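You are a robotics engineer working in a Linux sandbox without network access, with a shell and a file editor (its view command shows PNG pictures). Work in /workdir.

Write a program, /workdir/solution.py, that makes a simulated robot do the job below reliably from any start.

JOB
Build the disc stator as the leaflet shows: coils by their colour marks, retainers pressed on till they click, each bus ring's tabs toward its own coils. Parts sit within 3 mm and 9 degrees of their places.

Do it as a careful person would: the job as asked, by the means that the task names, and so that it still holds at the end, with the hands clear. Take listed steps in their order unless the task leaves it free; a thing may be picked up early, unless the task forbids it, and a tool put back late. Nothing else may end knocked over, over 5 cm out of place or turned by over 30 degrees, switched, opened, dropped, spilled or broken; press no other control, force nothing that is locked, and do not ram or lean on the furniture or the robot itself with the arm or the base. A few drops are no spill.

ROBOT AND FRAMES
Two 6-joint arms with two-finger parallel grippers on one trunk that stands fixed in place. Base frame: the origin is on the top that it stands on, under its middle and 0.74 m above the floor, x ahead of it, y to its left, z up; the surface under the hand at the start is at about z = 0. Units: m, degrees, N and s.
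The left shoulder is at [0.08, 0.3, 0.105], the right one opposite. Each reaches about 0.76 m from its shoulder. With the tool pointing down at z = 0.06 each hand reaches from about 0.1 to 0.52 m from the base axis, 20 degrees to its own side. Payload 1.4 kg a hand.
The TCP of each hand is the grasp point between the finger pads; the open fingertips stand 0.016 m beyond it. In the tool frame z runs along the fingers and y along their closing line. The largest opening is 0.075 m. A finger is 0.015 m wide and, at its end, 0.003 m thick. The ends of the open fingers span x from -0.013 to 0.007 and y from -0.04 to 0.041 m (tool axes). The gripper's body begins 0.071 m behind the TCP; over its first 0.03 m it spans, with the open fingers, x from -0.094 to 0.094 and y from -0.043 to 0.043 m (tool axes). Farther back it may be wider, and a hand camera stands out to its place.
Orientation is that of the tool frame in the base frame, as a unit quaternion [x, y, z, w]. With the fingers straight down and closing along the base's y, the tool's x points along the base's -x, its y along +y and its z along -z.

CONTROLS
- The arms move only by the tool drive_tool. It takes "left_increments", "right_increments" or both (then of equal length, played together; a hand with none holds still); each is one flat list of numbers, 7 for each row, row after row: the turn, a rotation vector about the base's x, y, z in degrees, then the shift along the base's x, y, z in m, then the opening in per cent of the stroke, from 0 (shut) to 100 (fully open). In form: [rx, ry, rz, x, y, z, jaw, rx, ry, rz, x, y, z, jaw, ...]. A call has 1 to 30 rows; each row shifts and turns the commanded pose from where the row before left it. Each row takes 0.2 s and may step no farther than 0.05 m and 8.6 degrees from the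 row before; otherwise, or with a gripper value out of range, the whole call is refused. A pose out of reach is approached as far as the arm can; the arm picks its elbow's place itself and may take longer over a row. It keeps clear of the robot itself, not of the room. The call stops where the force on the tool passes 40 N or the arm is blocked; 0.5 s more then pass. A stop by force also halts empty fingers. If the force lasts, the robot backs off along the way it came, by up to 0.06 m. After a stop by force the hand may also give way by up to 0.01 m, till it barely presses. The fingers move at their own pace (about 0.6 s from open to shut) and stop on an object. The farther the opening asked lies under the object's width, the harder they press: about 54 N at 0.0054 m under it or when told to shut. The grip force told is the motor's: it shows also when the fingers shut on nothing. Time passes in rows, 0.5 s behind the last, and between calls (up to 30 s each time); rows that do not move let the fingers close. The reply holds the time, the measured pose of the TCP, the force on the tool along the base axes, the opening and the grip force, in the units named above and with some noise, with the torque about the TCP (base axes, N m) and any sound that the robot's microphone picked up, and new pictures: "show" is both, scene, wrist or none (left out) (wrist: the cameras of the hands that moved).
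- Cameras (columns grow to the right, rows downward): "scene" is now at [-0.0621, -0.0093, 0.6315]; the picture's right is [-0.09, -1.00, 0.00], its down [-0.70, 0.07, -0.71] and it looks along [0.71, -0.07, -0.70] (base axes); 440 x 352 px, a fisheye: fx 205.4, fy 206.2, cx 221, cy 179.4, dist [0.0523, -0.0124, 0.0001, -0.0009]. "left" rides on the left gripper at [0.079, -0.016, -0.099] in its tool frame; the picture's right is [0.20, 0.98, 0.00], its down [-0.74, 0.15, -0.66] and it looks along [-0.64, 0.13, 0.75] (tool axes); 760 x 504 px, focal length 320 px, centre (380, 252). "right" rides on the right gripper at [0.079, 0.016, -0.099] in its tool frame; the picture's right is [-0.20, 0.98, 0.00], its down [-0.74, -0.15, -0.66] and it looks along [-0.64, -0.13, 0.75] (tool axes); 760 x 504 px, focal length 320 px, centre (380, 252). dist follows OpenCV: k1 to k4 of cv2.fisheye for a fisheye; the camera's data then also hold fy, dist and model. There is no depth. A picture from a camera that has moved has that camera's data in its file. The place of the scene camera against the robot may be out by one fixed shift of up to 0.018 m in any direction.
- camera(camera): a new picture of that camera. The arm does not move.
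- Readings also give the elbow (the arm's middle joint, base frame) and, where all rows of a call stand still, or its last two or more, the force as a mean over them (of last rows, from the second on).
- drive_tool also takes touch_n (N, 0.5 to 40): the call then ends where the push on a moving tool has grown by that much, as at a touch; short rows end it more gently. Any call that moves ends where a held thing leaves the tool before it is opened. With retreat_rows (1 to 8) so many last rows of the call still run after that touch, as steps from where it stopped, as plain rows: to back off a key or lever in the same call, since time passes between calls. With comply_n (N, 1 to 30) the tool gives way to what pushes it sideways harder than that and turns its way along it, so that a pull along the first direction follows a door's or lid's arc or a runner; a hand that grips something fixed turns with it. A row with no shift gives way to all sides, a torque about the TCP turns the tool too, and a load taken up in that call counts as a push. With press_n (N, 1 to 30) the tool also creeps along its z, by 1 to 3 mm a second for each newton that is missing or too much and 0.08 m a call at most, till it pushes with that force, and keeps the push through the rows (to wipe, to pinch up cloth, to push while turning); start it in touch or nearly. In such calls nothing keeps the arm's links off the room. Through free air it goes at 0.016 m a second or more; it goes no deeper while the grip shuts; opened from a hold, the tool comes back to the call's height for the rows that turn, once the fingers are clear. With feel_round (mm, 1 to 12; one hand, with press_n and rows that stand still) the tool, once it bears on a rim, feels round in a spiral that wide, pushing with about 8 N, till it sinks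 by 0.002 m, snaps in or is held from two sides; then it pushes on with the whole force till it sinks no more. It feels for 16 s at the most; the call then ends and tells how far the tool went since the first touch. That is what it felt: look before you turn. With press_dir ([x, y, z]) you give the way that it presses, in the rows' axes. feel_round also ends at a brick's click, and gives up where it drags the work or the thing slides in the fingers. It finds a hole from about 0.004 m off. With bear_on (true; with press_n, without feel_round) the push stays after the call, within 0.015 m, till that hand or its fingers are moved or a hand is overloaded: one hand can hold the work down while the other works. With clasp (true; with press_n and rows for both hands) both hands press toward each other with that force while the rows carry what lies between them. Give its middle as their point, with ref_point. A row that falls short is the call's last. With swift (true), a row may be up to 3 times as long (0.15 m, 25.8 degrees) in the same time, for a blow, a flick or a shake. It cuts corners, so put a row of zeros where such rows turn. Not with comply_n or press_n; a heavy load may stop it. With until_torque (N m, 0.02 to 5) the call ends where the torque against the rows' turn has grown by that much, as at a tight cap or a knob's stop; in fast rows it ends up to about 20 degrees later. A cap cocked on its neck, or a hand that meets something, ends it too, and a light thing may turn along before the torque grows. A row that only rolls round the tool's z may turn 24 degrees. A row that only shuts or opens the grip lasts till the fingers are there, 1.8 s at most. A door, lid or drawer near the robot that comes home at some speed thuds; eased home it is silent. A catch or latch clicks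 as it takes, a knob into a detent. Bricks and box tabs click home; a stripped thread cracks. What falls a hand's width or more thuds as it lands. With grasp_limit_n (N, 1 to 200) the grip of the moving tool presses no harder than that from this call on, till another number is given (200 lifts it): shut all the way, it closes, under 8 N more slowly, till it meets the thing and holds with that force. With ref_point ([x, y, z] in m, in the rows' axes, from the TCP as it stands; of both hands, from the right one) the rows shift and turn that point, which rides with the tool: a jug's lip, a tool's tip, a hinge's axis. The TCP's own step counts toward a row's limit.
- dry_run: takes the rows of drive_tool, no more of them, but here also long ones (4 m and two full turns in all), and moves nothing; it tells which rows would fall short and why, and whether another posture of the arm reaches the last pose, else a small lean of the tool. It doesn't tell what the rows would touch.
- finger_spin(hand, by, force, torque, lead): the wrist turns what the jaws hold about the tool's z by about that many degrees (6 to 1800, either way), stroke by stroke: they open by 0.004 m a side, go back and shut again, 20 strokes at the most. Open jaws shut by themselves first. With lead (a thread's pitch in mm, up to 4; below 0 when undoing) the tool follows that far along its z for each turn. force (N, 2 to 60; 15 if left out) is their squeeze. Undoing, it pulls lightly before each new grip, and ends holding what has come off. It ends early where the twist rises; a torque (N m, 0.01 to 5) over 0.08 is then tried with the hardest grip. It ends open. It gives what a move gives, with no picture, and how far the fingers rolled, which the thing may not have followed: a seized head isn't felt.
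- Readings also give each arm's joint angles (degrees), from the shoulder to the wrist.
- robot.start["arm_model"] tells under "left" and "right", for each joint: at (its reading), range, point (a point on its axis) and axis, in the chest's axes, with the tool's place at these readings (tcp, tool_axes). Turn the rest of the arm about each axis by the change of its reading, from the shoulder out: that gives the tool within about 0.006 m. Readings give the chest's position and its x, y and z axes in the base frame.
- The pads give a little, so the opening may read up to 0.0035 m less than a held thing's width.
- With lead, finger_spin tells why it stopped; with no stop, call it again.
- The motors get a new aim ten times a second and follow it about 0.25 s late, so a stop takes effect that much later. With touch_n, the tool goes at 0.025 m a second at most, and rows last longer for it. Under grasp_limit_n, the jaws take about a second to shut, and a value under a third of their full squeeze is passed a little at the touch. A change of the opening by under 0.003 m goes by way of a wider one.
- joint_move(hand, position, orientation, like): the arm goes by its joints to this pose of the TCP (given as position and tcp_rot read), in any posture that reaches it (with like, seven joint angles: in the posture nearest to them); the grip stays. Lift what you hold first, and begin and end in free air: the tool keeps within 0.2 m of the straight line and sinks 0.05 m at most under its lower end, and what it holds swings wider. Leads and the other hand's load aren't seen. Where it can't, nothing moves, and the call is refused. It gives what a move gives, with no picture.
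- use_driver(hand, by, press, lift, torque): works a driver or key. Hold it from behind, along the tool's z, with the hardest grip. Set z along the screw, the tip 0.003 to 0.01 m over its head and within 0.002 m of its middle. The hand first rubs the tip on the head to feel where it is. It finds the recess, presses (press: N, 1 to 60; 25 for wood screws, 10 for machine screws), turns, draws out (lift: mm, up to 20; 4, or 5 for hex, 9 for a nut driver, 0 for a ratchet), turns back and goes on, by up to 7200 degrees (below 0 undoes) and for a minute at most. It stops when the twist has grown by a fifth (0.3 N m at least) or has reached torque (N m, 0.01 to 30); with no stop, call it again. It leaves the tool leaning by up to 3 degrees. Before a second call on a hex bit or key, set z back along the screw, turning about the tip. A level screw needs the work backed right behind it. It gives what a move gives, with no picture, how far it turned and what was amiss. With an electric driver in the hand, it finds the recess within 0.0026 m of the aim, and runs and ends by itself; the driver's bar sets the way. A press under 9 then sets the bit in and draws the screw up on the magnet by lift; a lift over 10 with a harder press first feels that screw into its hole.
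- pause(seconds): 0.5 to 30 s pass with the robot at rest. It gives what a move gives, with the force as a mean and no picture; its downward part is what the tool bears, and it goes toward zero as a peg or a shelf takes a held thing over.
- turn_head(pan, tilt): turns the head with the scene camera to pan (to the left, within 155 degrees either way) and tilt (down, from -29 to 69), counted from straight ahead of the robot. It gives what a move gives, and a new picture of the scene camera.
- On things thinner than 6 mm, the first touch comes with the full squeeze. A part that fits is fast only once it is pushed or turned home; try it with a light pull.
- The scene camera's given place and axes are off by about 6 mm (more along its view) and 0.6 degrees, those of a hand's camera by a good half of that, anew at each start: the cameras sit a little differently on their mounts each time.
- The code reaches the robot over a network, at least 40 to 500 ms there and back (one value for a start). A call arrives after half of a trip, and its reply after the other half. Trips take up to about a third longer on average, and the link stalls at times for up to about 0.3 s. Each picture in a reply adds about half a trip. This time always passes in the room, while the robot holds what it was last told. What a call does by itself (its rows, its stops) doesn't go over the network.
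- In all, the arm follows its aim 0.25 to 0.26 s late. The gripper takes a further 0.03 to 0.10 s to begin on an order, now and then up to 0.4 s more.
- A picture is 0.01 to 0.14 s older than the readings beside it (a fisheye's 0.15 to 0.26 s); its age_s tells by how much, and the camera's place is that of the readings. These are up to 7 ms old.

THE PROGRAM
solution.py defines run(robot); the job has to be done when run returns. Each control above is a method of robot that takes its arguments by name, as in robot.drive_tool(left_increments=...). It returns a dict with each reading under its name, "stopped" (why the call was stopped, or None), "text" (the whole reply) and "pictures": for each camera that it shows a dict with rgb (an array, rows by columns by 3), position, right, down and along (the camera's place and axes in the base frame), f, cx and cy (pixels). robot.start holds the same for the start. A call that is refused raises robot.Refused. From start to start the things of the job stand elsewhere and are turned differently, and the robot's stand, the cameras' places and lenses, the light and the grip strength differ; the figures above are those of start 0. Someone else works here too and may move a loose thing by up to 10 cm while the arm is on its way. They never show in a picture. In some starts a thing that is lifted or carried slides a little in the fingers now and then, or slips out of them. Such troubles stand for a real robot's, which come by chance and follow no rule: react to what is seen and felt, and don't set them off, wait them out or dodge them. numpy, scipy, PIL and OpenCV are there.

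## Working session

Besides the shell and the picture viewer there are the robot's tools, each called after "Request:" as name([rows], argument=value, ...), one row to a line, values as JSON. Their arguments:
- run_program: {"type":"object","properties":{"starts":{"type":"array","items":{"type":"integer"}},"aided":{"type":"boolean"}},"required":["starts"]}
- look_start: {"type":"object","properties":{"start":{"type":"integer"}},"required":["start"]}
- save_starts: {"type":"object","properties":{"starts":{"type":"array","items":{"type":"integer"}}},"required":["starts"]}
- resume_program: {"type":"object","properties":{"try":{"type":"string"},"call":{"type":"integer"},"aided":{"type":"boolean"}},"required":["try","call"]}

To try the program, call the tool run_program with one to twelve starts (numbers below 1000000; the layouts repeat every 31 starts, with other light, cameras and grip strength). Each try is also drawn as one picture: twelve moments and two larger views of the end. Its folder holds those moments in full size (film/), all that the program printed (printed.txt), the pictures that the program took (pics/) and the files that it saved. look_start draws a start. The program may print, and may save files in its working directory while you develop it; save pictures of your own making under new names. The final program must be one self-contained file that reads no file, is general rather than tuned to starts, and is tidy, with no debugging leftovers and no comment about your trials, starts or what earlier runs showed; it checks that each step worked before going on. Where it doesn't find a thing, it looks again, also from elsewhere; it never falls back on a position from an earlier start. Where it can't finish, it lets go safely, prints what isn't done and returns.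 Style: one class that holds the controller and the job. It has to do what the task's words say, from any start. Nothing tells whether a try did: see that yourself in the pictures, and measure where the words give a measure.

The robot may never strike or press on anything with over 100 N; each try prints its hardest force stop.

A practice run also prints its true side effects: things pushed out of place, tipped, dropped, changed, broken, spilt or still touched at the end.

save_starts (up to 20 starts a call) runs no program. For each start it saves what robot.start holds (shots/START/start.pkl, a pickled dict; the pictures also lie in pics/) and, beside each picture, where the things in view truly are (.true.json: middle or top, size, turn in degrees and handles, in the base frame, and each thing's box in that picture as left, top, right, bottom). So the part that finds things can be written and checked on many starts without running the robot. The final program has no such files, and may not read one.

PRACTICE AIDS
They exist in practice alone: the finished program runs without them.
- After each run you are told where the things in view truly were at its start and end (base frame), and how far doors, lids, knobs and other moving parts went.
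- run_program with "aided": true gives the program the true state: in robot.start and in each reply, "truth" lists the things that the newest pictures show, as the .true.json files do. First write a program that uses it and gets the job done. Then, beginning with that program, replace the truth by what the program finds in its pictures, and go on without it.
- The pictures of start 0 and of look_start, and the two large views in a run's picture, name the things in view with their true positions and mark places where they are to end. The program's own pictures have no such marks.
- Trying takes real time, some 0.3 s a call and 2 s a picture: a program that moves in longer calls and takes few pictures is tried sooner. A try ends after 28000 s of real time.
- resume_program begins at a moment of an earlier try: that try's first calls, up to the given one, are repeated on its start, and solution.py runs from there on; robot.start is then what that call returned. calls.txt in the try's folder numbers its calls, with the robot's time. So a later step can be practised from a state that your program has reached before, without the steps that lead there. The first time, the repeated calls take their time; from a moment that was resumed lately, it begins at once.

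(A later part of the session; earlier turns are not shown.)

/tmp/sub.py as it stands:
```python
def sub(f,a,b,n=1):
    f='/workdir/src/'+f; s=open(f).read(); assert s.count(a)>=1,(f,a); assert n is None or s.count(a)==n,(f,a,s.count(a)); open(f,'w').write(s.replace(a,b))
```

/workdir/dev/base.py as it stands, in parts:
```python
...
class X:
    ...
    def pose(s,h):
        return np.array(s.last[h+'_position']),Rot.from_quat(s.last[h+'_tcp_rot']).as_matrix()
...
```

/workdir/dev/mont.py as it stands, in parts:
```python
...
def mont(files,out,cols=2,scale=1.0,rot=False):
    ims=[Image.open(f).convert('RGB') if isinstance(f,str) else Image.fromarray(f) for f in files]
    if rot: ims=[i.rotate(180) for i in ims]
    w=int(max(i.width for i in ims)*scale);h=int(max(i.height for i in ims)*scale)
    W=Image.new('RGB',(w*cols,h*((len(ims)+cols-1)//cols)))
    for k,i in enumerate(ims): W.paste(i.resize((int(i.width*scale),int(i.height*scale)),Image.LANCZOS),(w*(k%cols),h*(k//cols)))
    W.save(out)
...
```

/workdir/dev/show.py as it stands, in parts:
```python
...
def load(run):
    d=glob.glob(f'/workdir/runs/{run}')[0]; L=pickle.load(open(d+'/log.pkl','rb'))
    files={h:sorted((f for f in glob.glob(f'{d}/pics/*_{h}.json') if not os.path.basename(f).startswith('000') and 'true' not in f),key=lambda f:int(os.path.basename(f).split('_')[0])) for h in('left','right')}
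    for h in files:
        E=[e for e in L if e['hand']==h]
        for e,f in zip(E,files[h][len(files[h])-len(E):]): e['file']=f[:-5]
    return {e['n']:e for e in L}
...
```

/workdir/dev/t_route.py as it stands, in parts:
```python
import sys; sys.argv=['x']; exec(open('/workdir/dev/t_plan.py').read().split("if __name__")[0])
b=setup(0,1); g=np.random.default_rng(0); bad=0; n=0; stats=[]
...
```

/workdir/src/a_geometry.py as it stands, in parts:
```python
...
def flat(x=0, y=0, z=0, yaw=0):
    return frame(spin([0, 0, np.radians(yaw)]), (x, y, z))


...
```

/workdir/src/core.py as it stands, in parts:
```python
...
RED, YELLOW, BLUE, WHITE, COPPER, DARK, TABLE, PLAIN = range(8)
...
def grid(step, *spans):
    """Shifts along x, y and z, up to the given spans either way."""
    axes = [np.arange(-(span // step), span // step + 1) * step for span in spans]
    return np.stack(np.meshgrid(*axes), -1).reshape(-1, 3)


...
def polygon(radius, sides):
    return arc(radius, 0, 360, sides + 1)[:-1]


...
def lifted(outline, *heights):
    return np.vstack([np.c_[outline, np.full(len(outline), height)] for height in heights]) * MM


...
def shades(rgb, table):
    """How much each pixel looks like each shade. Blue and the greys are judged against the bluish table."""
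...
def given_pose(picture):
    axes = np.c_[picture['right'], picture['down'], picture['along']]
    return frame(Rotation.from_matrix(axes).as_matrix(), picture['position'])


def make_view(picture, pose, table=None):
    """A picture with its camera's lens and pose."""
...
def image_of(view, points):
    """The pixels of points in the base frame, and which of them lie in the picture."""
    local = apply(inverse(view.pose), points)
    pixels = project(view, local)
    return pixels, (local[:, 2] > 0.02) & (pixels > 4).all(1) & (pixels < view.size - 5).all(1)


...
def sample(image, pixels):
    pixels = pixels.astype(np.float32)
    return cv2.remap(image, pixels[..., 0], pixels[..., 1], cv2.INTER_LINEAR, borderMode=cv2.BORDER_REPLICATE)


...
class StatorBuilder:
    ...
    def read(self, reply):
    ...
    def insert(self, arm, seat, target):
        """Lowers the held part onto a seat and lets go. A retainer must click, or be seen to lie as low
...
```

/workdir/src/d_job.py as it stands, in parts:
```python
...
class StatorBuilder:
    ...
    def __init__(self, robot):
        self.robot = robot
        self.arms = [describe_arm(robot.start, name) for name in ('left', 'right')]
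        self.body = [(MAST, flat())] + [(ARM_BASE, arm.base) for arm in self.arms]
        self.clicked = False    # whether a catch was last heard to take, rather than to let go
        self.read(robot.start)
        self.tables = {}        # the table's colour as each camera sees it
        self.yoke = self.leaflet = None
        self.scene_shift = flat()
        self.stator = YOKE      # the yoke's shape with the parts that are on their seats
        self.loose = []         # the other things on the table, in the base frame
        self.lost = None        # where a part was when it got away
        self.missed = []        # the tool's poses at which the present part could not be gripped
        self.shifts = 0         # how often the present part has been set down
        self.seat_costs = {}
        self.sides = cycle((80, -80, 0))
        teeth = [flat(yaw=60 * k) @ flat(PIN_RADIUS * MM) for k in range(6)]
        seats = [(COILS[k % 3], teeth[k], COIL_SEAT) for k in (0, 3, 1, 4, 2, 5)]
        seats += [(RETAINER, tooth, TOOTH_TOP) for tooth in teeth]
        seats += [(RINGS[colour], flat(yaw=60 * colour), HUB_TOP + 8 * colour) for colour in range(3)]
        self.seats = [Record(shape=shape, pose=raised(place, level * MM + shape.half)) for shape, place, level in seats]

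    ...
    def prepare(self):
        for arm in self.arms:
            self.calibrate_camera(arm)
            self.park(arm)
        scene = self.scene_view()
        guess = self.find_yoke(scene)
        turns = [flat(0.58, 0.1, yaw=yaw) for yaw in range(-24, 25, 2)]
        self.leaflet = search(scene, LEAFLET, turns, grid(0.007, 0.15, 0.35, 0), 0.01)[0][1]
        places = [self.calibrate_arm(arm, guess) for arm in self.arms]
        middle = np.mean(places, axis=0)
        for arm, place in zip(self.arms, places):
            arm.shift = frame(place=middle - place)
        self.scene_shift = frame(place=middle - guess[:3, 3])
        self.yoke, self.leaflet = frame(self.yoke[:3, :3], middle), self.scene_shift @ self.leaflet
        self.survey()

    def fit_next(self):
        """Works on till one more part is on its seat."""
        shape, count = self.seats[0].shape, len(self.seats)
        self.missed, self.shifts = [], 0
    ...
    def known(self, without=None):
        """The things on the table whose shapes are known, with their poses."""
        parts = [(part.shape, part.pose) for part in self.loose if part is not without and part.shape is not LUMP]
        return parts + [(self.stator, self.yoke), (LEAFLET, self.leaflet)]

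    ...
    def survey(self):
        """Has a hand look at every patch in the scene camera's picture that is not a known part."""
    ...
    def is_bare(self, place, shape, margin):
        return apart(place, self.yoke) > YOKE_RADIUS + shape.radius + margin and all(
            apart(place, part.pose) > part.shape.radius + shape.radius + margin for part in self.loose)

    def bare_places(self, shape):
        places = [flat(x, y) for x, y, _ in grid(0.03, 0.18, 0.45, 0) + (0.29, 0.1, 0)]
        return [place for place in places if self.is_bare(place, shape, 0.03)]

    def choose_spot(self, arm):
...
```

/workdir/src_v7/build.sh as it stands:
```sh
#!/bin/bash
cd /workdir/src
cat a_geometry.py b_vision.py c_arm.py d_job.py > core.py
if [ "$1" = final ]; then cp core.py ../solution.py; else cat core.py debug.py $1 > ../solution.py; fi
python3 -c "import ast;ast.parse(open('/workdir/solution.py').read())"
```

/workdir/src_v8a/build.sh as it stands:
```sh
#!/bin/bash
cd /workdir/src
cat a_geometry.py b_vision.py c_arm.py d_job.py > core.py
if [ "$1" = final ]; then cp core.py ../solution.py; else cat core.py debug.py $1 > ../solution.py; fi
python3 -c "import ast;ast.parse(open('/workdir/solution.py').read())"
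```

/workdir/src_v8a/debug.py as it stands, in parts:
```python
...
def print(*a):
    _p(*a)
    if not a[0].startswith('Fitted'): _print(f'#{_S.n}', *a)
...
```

```bash
cd /workdir; ls shots | head -50 | tr '\n' ' '; ls shots/13 shots/13/pics; python3 - <<'E'
import json,glob
d=json.load(open(glob.glob('/workdir/shots/13/pics/*scene*.true.json')[0]))
print(type(d), (d.keys() if isinstance(d,dict) else len(d)))
x = d if isinstance(d,list) else d[list(d.keys())[-1]]
for t in x: print(t)
E
ls runs/041_start13 | head; cat dev/show.py
```

```text
0 1 10 11 12 13 14 15 16 17 18 19 2 20 21 22 23 24 25 26 27 28 29 3 30 4 5 6 7 8 9 shots/13:
pics
start.pkl

shots/13/pics:
000_left.json
000_left.png
000_left.true.json
000_right.json
000_right.png
000_right.true.json
000_scene.json
000_scene.png
000_scene.true.json
<class 'dict'> dict_keys(['time_s', 'things'])
{'name': 'red coil', 'centre': [0.359, 0.441, 0.016], 'size': [0.033, 0.057, 0.031], 'yaw': 136.0, 'tilt': 0, 'foot_top_z': [0.0, 0.031]}
{'name': 'yellow coil', 'centre': [0.139, 0.447, 0.016], 'size': [0.033, 0.057, 0.031], 'yaw': 30.0, 'tilt': 0, 'foot_top_z': [0.0, 0.031], 'box': [156, 245, 174, 258]}
{'name': 'blue coil', 'centre': [0.374, 0.669, 0.016], 'size': [0.033, 0.057, 0.031], 'yaw': -99.0, 'tilt': 0, 'foot_top_z': [0.0, 0.031], 'box': [160, 186, 172, 197]}
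{'name': 'blue coil', 'centre': [0.473, 0.46, 0.016], 'size': [0.033, 0.057, 0.031], 'yaw': 151.0, 'tilt': 0, 'foot_top_z': [0.0, 0.031]}
{'name': 'red coil', 'centre': [0.303, 0.532, 0.016], 'size': [0.033, 0.057, 0.031], 'yaw': 176.0, 'tilt': 0, 'foot_top_z': [0.0, 0.031], 'box': [170, 206, 183, 220]}
{'name': 'yellow coil', 'centre': [0.562, 0.652, 0.016], 'size': [0.033, 0.057, 0.031], 'yaw': -89.0, 'tilt': 0, 'foot_top_z': [0.0, 0.031]}
{'name': 'red bus ring', 'centre': [0.424, -0.06, 0.004], 'size': [0.066, 0.044, 0.008], 'yaw': -139.0, 'tilt': 0, 'foot_top_z': [0.0, 0.008], 'box': [320, 248, 334, 266]}
{'name': 'yellow bus ring', 'centre': [0.479, -0.194, 0.004], 'size': [0.066, 0.044, 0.008], 'yaw': 42.0, 'tilt': 0, 'foot_top_z': [0.0, 0.008], 'box': [354, 249, 369, 267]}
{'name': 'blue bus ring', 'centre': [0.276, -0.047, 0.004], 'size': [0.066, 0.044, 0.008], 'yaw': 117.0, 'tilt': 0, 'foot_top_z': [0.0, 0.008], 'box': [302, 281, 324, 298]}
{'name': 'coil retainer', 'centre': [0.256, 0.154, 0.006], 'size': [0.028, 0.028, 0.012], 'yaw': -117.0, 'tilt': 0, 'foot_top_z': [0.0, 0.012], 'box': [250, 265, 260, 273]}
{'name': 'coil retainer', 'centre': [0.272, 0.082, 0.006], 'size': [0.028, 0.028, 0.012], 'yaw': 143.0, 'tilt': 0, 'foot_top_z': [0.0, 0.012], 'box': [271, 270, 281, 279]}
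{'name': 'coil retainer', 'centre': [0.362, 0.101, 0.006], 'size': [0.028, 0.028, 0.012], 'yaw': -160.0, 'tilt': 0, 'foot_top_z': [0.0, 0.012], 'box': [277, 247, 286, 256]}
{'name': 'coil retainer', 'centre': [0.339, 0.051, 0.006], 'size': [0.028, 0.028, 0.012], 'yaw': 79.0, 'tilt': 0, 'foot_top_z': [0.0, 0.012], 'box': [288, 258, 297, 267]}
{'name': 'coil retainer', 'centre': [0.425, 0.126, 0.006], 'size': [0.028, 0.028, 0.012], 'yaw': -151.0, 'tilt': 0, 'foot_top_z': [0.0, 0.012], 'box': [278, 232, 287, 240]}
{'name': 'coil retainer', 'centre': [0.443, 0.069, 0.006], 'size': [0.028, 0.028, 0.012], 'yaw': -154.0, 'tilt': 0, 'foot_top_z': [0.0, 0.012], 'box': [293, 235, 302, 243]}
{'name': 'stator yoke', 'centre': [0.32, 0.28, 0.034], 'size': [0.18, 0.18, 0.067], 'yaw': -90.0, 'tilt': 0, 'foot_top_z': [0.0, 0.067], 'box': [207, 219, 258, 261]}
calls.txt
dbg.txt
film
film.png
log.pkl
pics
printed.txt
solution.py
import sys,pickle,json,glob,os,time
exec(open('/workdir/src/core.py').read())
sys.path.insert(0,'/workdir/dev'); from mont import mont
from PIL import Image
np.set_printoptions(suppress=True,linewidth=200,precision=2)
SH={x.name:x for x in COILS+RINGS+[RETAINER,LUMP]}; SH['yoke']=YOKE; SH['leaflet']=LEAFLET
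W=lambda T:np.r_[T[:3, 3] * 1e3, bearing(T[:2, 0]), np.degrees(np.arccos(np.clip(T[2, 2],-1,1)))].round(1)
def load(run):
    d=glob.glob(f'/workdir/runs/{run}')[0]; L=pickle.load(open(d+'/log.pkl','rb'))
    files={h:sorted((f for f in glob.glob(f'{d}/pics/*_{h}.json') if not os.path.basename(f).startswith('000') and 'true' not in f),key=lambda f:int(os.path.basename(f).split('_')[0])) for h in('left','right')}
    for h in files:
        E=[e for e in L if e['hand']==h]
        for e,f in zip(E,files[h][len(files[h])-len(E):]): e['file']=f[:-5]
    return {e['n']:e for e in L}
def view_of(e):
    j=json.load(open(e['file']+'.json')); j['rgb']=np.array(Image.open(e['file']+'.png').convert('RGB'))
    return make_view(j,e['pose'],e['table'])
def stator_of(e): return joined([(YOKE,flat())]+[(SH[a],p) for a,p in e['fitted']])
def crop(v,centre,half,size,draw=()):
    c=image_of(v,centre[None])[0][0] if len(centre)==3 else np.array(centre); k=size/(2*half)
    M=np.array([[k,0,size/2-k*c[0]],[0,k,size/2-k*c[1]]]); im=cv2.warpAffine(v.rgb.astype(np.uint8),M,(size,size),flags=cv2.INTER_CUBIC)
    for sh,po,col,*o in draw:
        rows=visible(v,sh,po,o[0] if o else [])
        for u in (image_of(v,apply(po,rows[:,:3]))[0] if len(rows) else []): cv2.circle(im,tuple(((u-c)*k*4+size*2).round().astype(int)),4,col,-1,cv2.LINE_AA,2)
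    return im
if __name__=='__main__':
    L=load(sys.argv[1]); half=int(sys.argv[2]); out=[]
    for n in sys.argv[3:]:
        plain=n.endswith('p'); e=L[int(n.strip('p'))]; v=view_of(e); F=[(finger_shape(e['width']),e['tool'])]
        best={}
        for a,p,q,s,c in e['log']:
            k=(a,)+tuple((q[:2,3]/0.03).round()) if a!='yoke' else (a,)
            if a!='leaflet' and (k not in best or s>best[k][1]): best[k]=(q,s,c)
        print(n,[(k[0],round(s,2),c) for k,(q,s,c) in best.items() if s>.4])
        dr=[] if plain else [(stator_of(e) if k[0]=='yoke' else SH[k[0]],q,(0,255,0) if s>.62 else (255,0,255),F) for k,(q,s,c) in best.items() if s>.4]
        if half: im=crop(v,apply(e['tool'],np.array([0,0,0.02])),half,400,dr)
        else: im=crop(v,(380,380),380,640,dr)[:425]
        cv2.putText(im,n,(5,20),0,.7,(255,255,255),2); out.append(im)
    mont(out,'/workdir/view/a.png',min(len(out),2 if not half else 3 if len(out) in(5,6,9) else 4))
```

```bash
cd /workdir; cat > dev/t_table.py <<'E'
import sys,json,glob
exec(open('/workdir/src/core.py').read())
sys.path.insert(0,'/workdir/dev'); from mont import mont
from PIL import Image
out=[]
for run in sys.argv[1:]:
    fs=sorted((f for f in glob.glob(f'/workdir/runs/{run}/pics/*_scene.json') if not f.split('/')[-1].startswith('000')),key=lambda f:int(f.split('/')[-1].split('_')[0]))
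    f=fs[1] if len(fs)>1 else fs[0]
    j=json.load(open(f)); j['rgb']=np.array(Image.open(f[:-5]+'.png').convert('RGB'))
    v=make_view(j,given_pose(j)); im=cv2.resize(j['rgb'],None,fx=1.5,fy=1.5)
    sh=cv2.resize((np.dstack([v.shades[TABLE]]*3)*255).astype(np.uint8),None,fx=1.5,fy=1.5)
    for p in grid(0.03, 0.18, 0.45, 0) + (0.29, 0.1, 0):
        u=image_of(v,p[None])[0][0]
        around = image_of(v, p + lifted(polygon(60, 24), 0))[0]
        s=sample(v.shades[TABLE], around[None]).mean()
        cv2.circle(im,tuple((u*1.5).astype(int)),2,(0,255,0) if s>0.7 else (255,0,0),-1)
    out+= [im,sh]
mont(out,'/workdir/view/a.png',2)
E
python3 dev/t_table.py 041_start13 041_start2 041_start14
```

```text
(no output)
```

View /workdir/view/a.png

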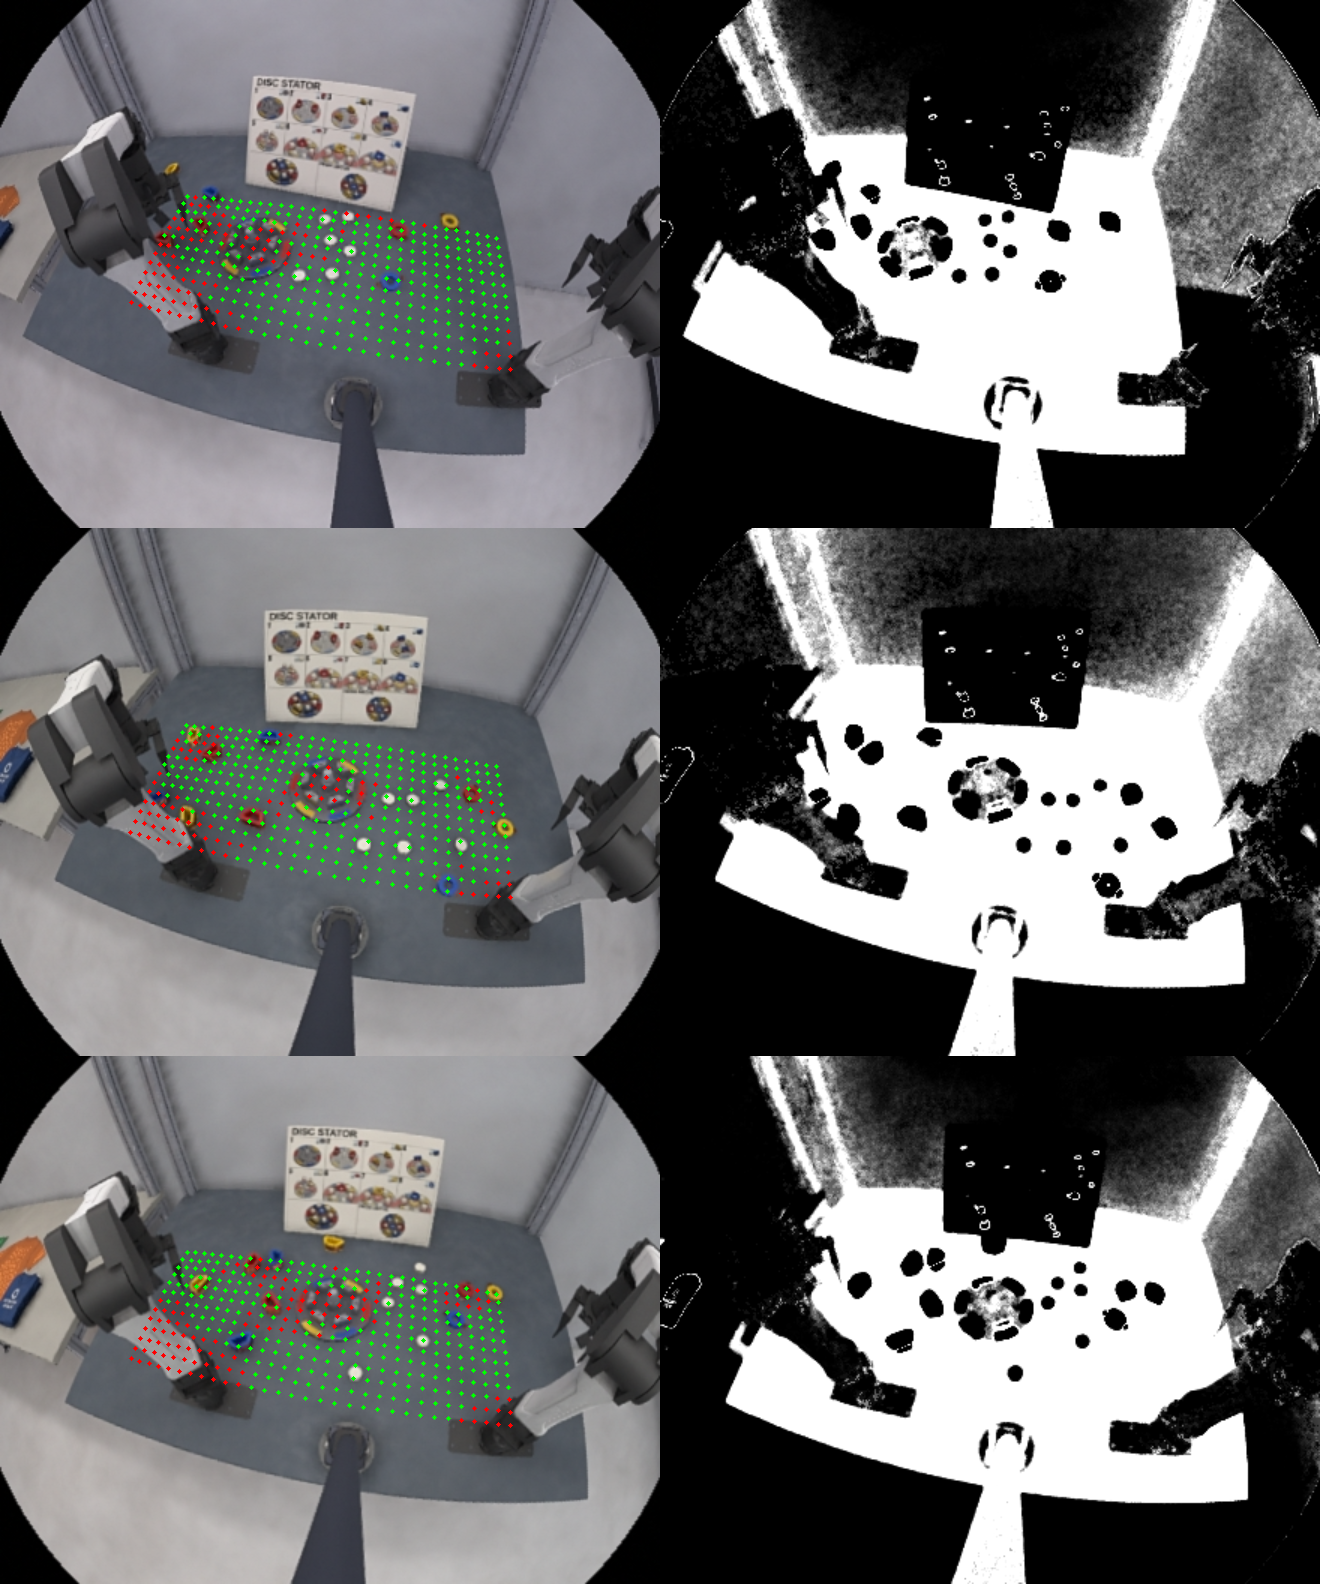

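```bash
cd /workdir; python3 - <<'E'
import json,glob
for s in range(31):
    d=json.load(open(f'/workdir/shots/{s}/pics/000_scene.true.json'))['things']
    ys=[t['centre'][1] for t in d if 'centre' in t]
    yk=[t['centre'][:2] for t in d if t['name']=='stator yoke']
    print(s,len(d),yk,min(ys),max(ys))
E
sed -n 1,40p dev/t_plan.py
```

```text
0 16 [[0.32, 0.08]] -0.374 0.453
1 16 [[0.32, 0.08]] -0.336 0.439
2 16 [[0.32, 0.08]] -0.351 0.476
3 16 [[0.32, 0.13]] -0.39 0.471
4 16 [[0.32, 0.08]] -0.345 0.565
5 16 [[0.32, 0.08]] -0.352 0.479
6 16 [[0.27, 0.08]] -0.352 0.42
7 16 [[0.32, 0.18]] -0.3 0.555
8 16 [[0.32, 0.08]] -0.386 0.507
9 16 [[0.32, 0.08]] -0.307 0.427
10 16 [] -0.41 0.449
11 16 [] -0.364 0.46
12 16 [[0.32, 0.13]] -0.247 0.519
13 16 [[0.32, 0.28]] -0.194 0.669
14 16 [[0.32, 0.08]] -0.332 0.442
15 16 [[0.32, 0.08]] -0.353 0.41
16 16 [[0.32, 0.18]] -0.327 0.529
17 16 [[0.27, 0.13]] -0.312 0.527
18 16 [[0.27, 0.08]] -0.39 0.475
19 16 [[0.32, 0.08]] -0.371 0.455
20 16 [[0.32, 0.18]] -0.307 0.585
21 16 [[0.32, 0.08]] -0.347 0.47
22 16 [[0.32, 0.08]] -0.351 0.44
23 16 [[0.27, 0.18]] -0.262 0.615
24 15 [[0.32, 0.13]] -0.375 0.586
25 16 [[0.32, 0.08]] -0.34 0.581
26 16 [[0.32, 0.08]] -0.35 0.474
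27 16 [] -0.383 0.501
28 16 [[0.32, 0.08]] -0.314 0.515
29 16 [[0.27, 0.08]] -0.386 0.518
30 16 [[0.32, 0.08]] -0.361 0.459
import pickle,time,json,sys
exec(open('/workdir/src/core.py').read())
np.set_printoptions(suppress=True,linewidth=200,precision=2)
def truth(s):
    th={}
    for c in ['scene','left','right']:
        for t in json.load(open(f'/workdir/shots/{s}/pics/000_{c}.true.json'))['things']: th[(t['name'],tuple(t['centre']))]=t
    return list(th.values())
class R:
    Refused=KeyError
S={x.name:x for x in COILS+RINGS}; S['coil retainer']=RETAINER
def setup(s,seed=None,tumble=0):
    r=R(); r.start=pickle.load(open(f'/workdir/shots/{s}/start.pkl','rb')); b=StatorBuilder(r)
    b.leaflet=flat(0.9,0); b.is_clear=lambda *a:True; g=np.random.default_rng((seed or 0)*100+s)
    for t in truth(s):
        p=flat(*t['centre'][:2],yaw=t['yaw'])
        if 'yoke' in t['name']: b.yoke=p
        elif 'leaf' in t['name']: b.leaflet=flat(*t['centre'][:2],yaw=t['yaw']+90)@flat(-0.0965)
        elif t['name'] in S:
            sh=S[t['name']]; up=UP
            if g.random()<tumble: up=sh.rests[g.choice([1,-1]) if sh is RETAINER else g.integers(len(sh.rests))].up
            b.loose.append(Record(shape=sh,pose=standing(sh,p@aligning(up,UP)),view=None))
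    if b.yoke is None:
        p=r.start['pictures']['scene']; b.yoke=b.find_yoke(make_view(p,given_pose(p)))
    if seed is not None:
        for a in b.arms: a.bias=np.radians(g.normal(size=6)*[.6,.6,1,2.5,2,2])
    return b
def play(b):
    msg=[]; worst=0
    while b.seats:
        shape=b.seats[0].shape; b.shifts=0; b.missed=[]
        if not b.spare(shape): b.seats=[x for x in b.seats if x.shape is not shape]; msg.append('-'); continue
        for n in range(8):
            b.seat_costs={}; b.look_at=lambda *a:None; t=time.time()
            try: arm,part,hold=b.choose_part(shape)
            except (RuntimeError,TypeError) as e:
                msg.append('\n  FAIL %s %s\n'%(shape.name,[(p.pose[:2,3]*1e3,p.pose[2,:3]) for p in b.spare(shape)])); b.seats=[x for x in b.seats if x.shape is not shape]; break
            worst=max(worst,time.time()-t); t=time.time()
            b.forget(part); pitch=np.degrees(np.arcsin(-(part.pose@hold.tool)[2,0]))
            arm.held=Record(shape=part.shape,pose=inverse(hold.tool),width=hold.width)
```

```bash
cd /workdir; python3 - <<'E'
exec(open('/tmp/sub.py').read())
sub('d_job.py',"""        self.loose = []         # the other things on the table, in the base frame
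""","""        self.loose = []         # the other things on the table, in the base frame
        self.places = []        # where there is table to put a part on
""")
sub('d_job.py',"""self.scene_shift @ self.leaflet
        self.survey()
""","""self.scene_shift @ self.leaflet
        self.survey()
        span = [pose[1, 3] for _, pose in self.known() + self.body]
        self.places = [flat(x, y) for x, y, _ in grid(0.03, 0.18, 0.45, 0) + (0.29, 0.1, 0)
                       if min(span) < y < max(span)]
""")
sub('d_job.py',"""        places = [flat(x, y) for x, y, _ in grid(0.03, 0.18, 0.45, 0) + (0.29, 0.1, 0)]
        return [place for place in places if self.is_bare(place, shape, 0.03)]
""","""        return [place for place in self.places if self.is_bare(place, shape, 0.03)]
""")
s=open('/workdir/dev/t_plan.py').read()
s=s.replace("""    return b
def play""","""    span=[p[1,3] for _,p in b.known()+b.body]
    b.places=[flat(x, y) for x, y, _ in grid(0.03, 0.18, 0.45, 0) + (0.29, 0.1, 0) if min(span) < y < max(span)]
    return b
def play""")
open('/workdir/dev/t_plan.py','w').write(s)
E
cd src; ./build.sh; cd ..; sed -n 42,80p dev/t_plan.py; nproc; time python3 dev/t_plan.py 1 0 "range(31)"
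```

```text
            arm.held=Record(shape=part.shape,pose=inverse(hold.tool),width=hold.width)
            seat=b.choose_seat(arm,part.shape,hold.tool,hold.width)
            tag=('!' if part.shape is not shape else '')+arm.name[0]+('%.0f'%pitch if abs(pitch)>1 else '')+('(%.0f)'%hold.cost if hold.cost>8 else '')
            if not hold.direct or part.shape is not shape:
                spot=b.choose_spot(arm); b.record(part.shape,spot.final); b.shifts+=1; msg.append(tag+'>'); arm.held=None
                worst=max(worst,time.time()-t)
            else:
                b.seats=[o for o in b.seats if o is not seat.seat]; b.stator=joined([(b.stator,flat()),(shape,seat.pose)]); msg.append(tag+('[%.0f]'%seat.cost if seat.cost>3 else '')+' '); arm.held=None
                break
        else: msg.append('LOOP'); b.seats=b.seats[1:]
    return ''.join(msg),worst
if __name__=='__main__':
  seed=int(sys.argv[1]); tumble=float(sys.argv[2])
  for s in eval(sys.argv[3]):
    b=setup(s,seed,tumble); t=time.time(); m,w=play(b)
    print(s,m,'%.0fs worst %.1f'%(time.time()-t,w),flush=True)
2
0 l l(13)>l l -l l l l r r r24 r24 r12 r-15(8) l24  10s worst 1.4
1 l l24 l l l l l l l r12 r r24 r24 r-15(9) r12(9)  15s worst 3.7
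2 l l(12)>l l l-15(17)>l l -r l r l l r24 r12 r[3] r-30(24)>l  16s worst 2.3
3 l l-15(9) l l12 l -l l r l l l24 r24 r-15(9) l24(9)  10s worst 2.4
4 l l(12)>l l l12 l l l l r r l r24 r12 r[3] r12  7s worst 1.1
5 l l l l-38(26)>l l -r l l r l12 r24 r12 r[4] r12(9)[3]  12s worst 2.6
6 l l12(16)>l l l-15(17)>l l -r r r l l l r12 r l  9s worst 1.4
7 l -l l l l(13)>l l l l l l l-15 r(12)>l r(12)>l r-15(25)>l  19s worst 3.7
8 l l l l l l(12)>l r r l l l r r12 r[4] r12  10s worst 1.8
9 l l-15(9) l l l l l r r l-15 r12 l-15 r12 r-15(19)>l r12  15s worst 2.2
10 l l l l l l(18)>l l l l l l r24 r12 r[4] r12  12s worst 2.3
11 l l(12)>l l l12 l l l l l r12 l-15 r24 r24 r-15(11)[4] l  19s worst 3.7
12 l l(18)>l l l l l l l l l r12 r24(9)[3] r43(30)>l r(12)>l r24  18s worst 3.2
13 l l(12)>l l l43(31)>l l l12 l l l l l l l-15 r(13)>l l  7s worst 1.2
14 l l l l-15 l l(18)>l l l l r12 r r24 r12 r24(10) r12  15s worst 3.1
15 l l l l l -r l l r l-15 r24 r12 r[4] r12  10s worst 2.1
16 l l l l l l(12)>l l l l l l -r(12)>l r(12)>l l-15(9)  13s worst 3.4
17 l l24 l l12 l -l l l l l l-15(15) r24 r24(13) r12(10)[4]  14s worst 3.1
18 l l l l l -l l r r r12 r12 r12 r[3] r12  6s worst 1.0
19 l l l l l l l l r12 l-15 r24 l24 r12 r-15(9) r12[3]  15s worst 3.2
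20 l l(12)>l l -l l l l l l l l-15 r(12)>l r(12)>l r(14)>l  16s worst 3.1
21 l l l12 -l l l l l r r r24 r12 r-15(8) r12  8s worst 1.4
22 l l l l l l l l l r r r24 r24(17) r12(10)[4] r12  12s worst 3.2
23 l l l l12 l l l l l l l r12 r24(8) r-15(12)[5] l  12s worst 2.9
24 l l -l l l l l l l l-15 r24 r-15(10)[3] l24  10s worst 2.4
25 l l l l-15 l l(13)>l l r r l r24 l-15 r12 r[4] r12  10s worst 2.1
26 l l24(26)>l l l24 l l(14)>l l l r r r12 r24 r12 r[3] l  10s worst 1.8
27 l l(12)>l l l l l(12)>l l l l l r12 r24 r12 r-15(8) r12(8)  13s worst 2.9
28 l l l l12(24)>l l l l l r r l r12 r12 r(8)[4] r12  10s worst 1.7
29 l l12(16)>l l l l l r r r l l r12 r12 r r(13)[5]  7s worst 1.2
30 l l l l l -l l l r r r24 r12 r-15(9) l12  12s worst 2.7
real	6m17.827s
user	5m54.983s
sys	0m0.782s
```

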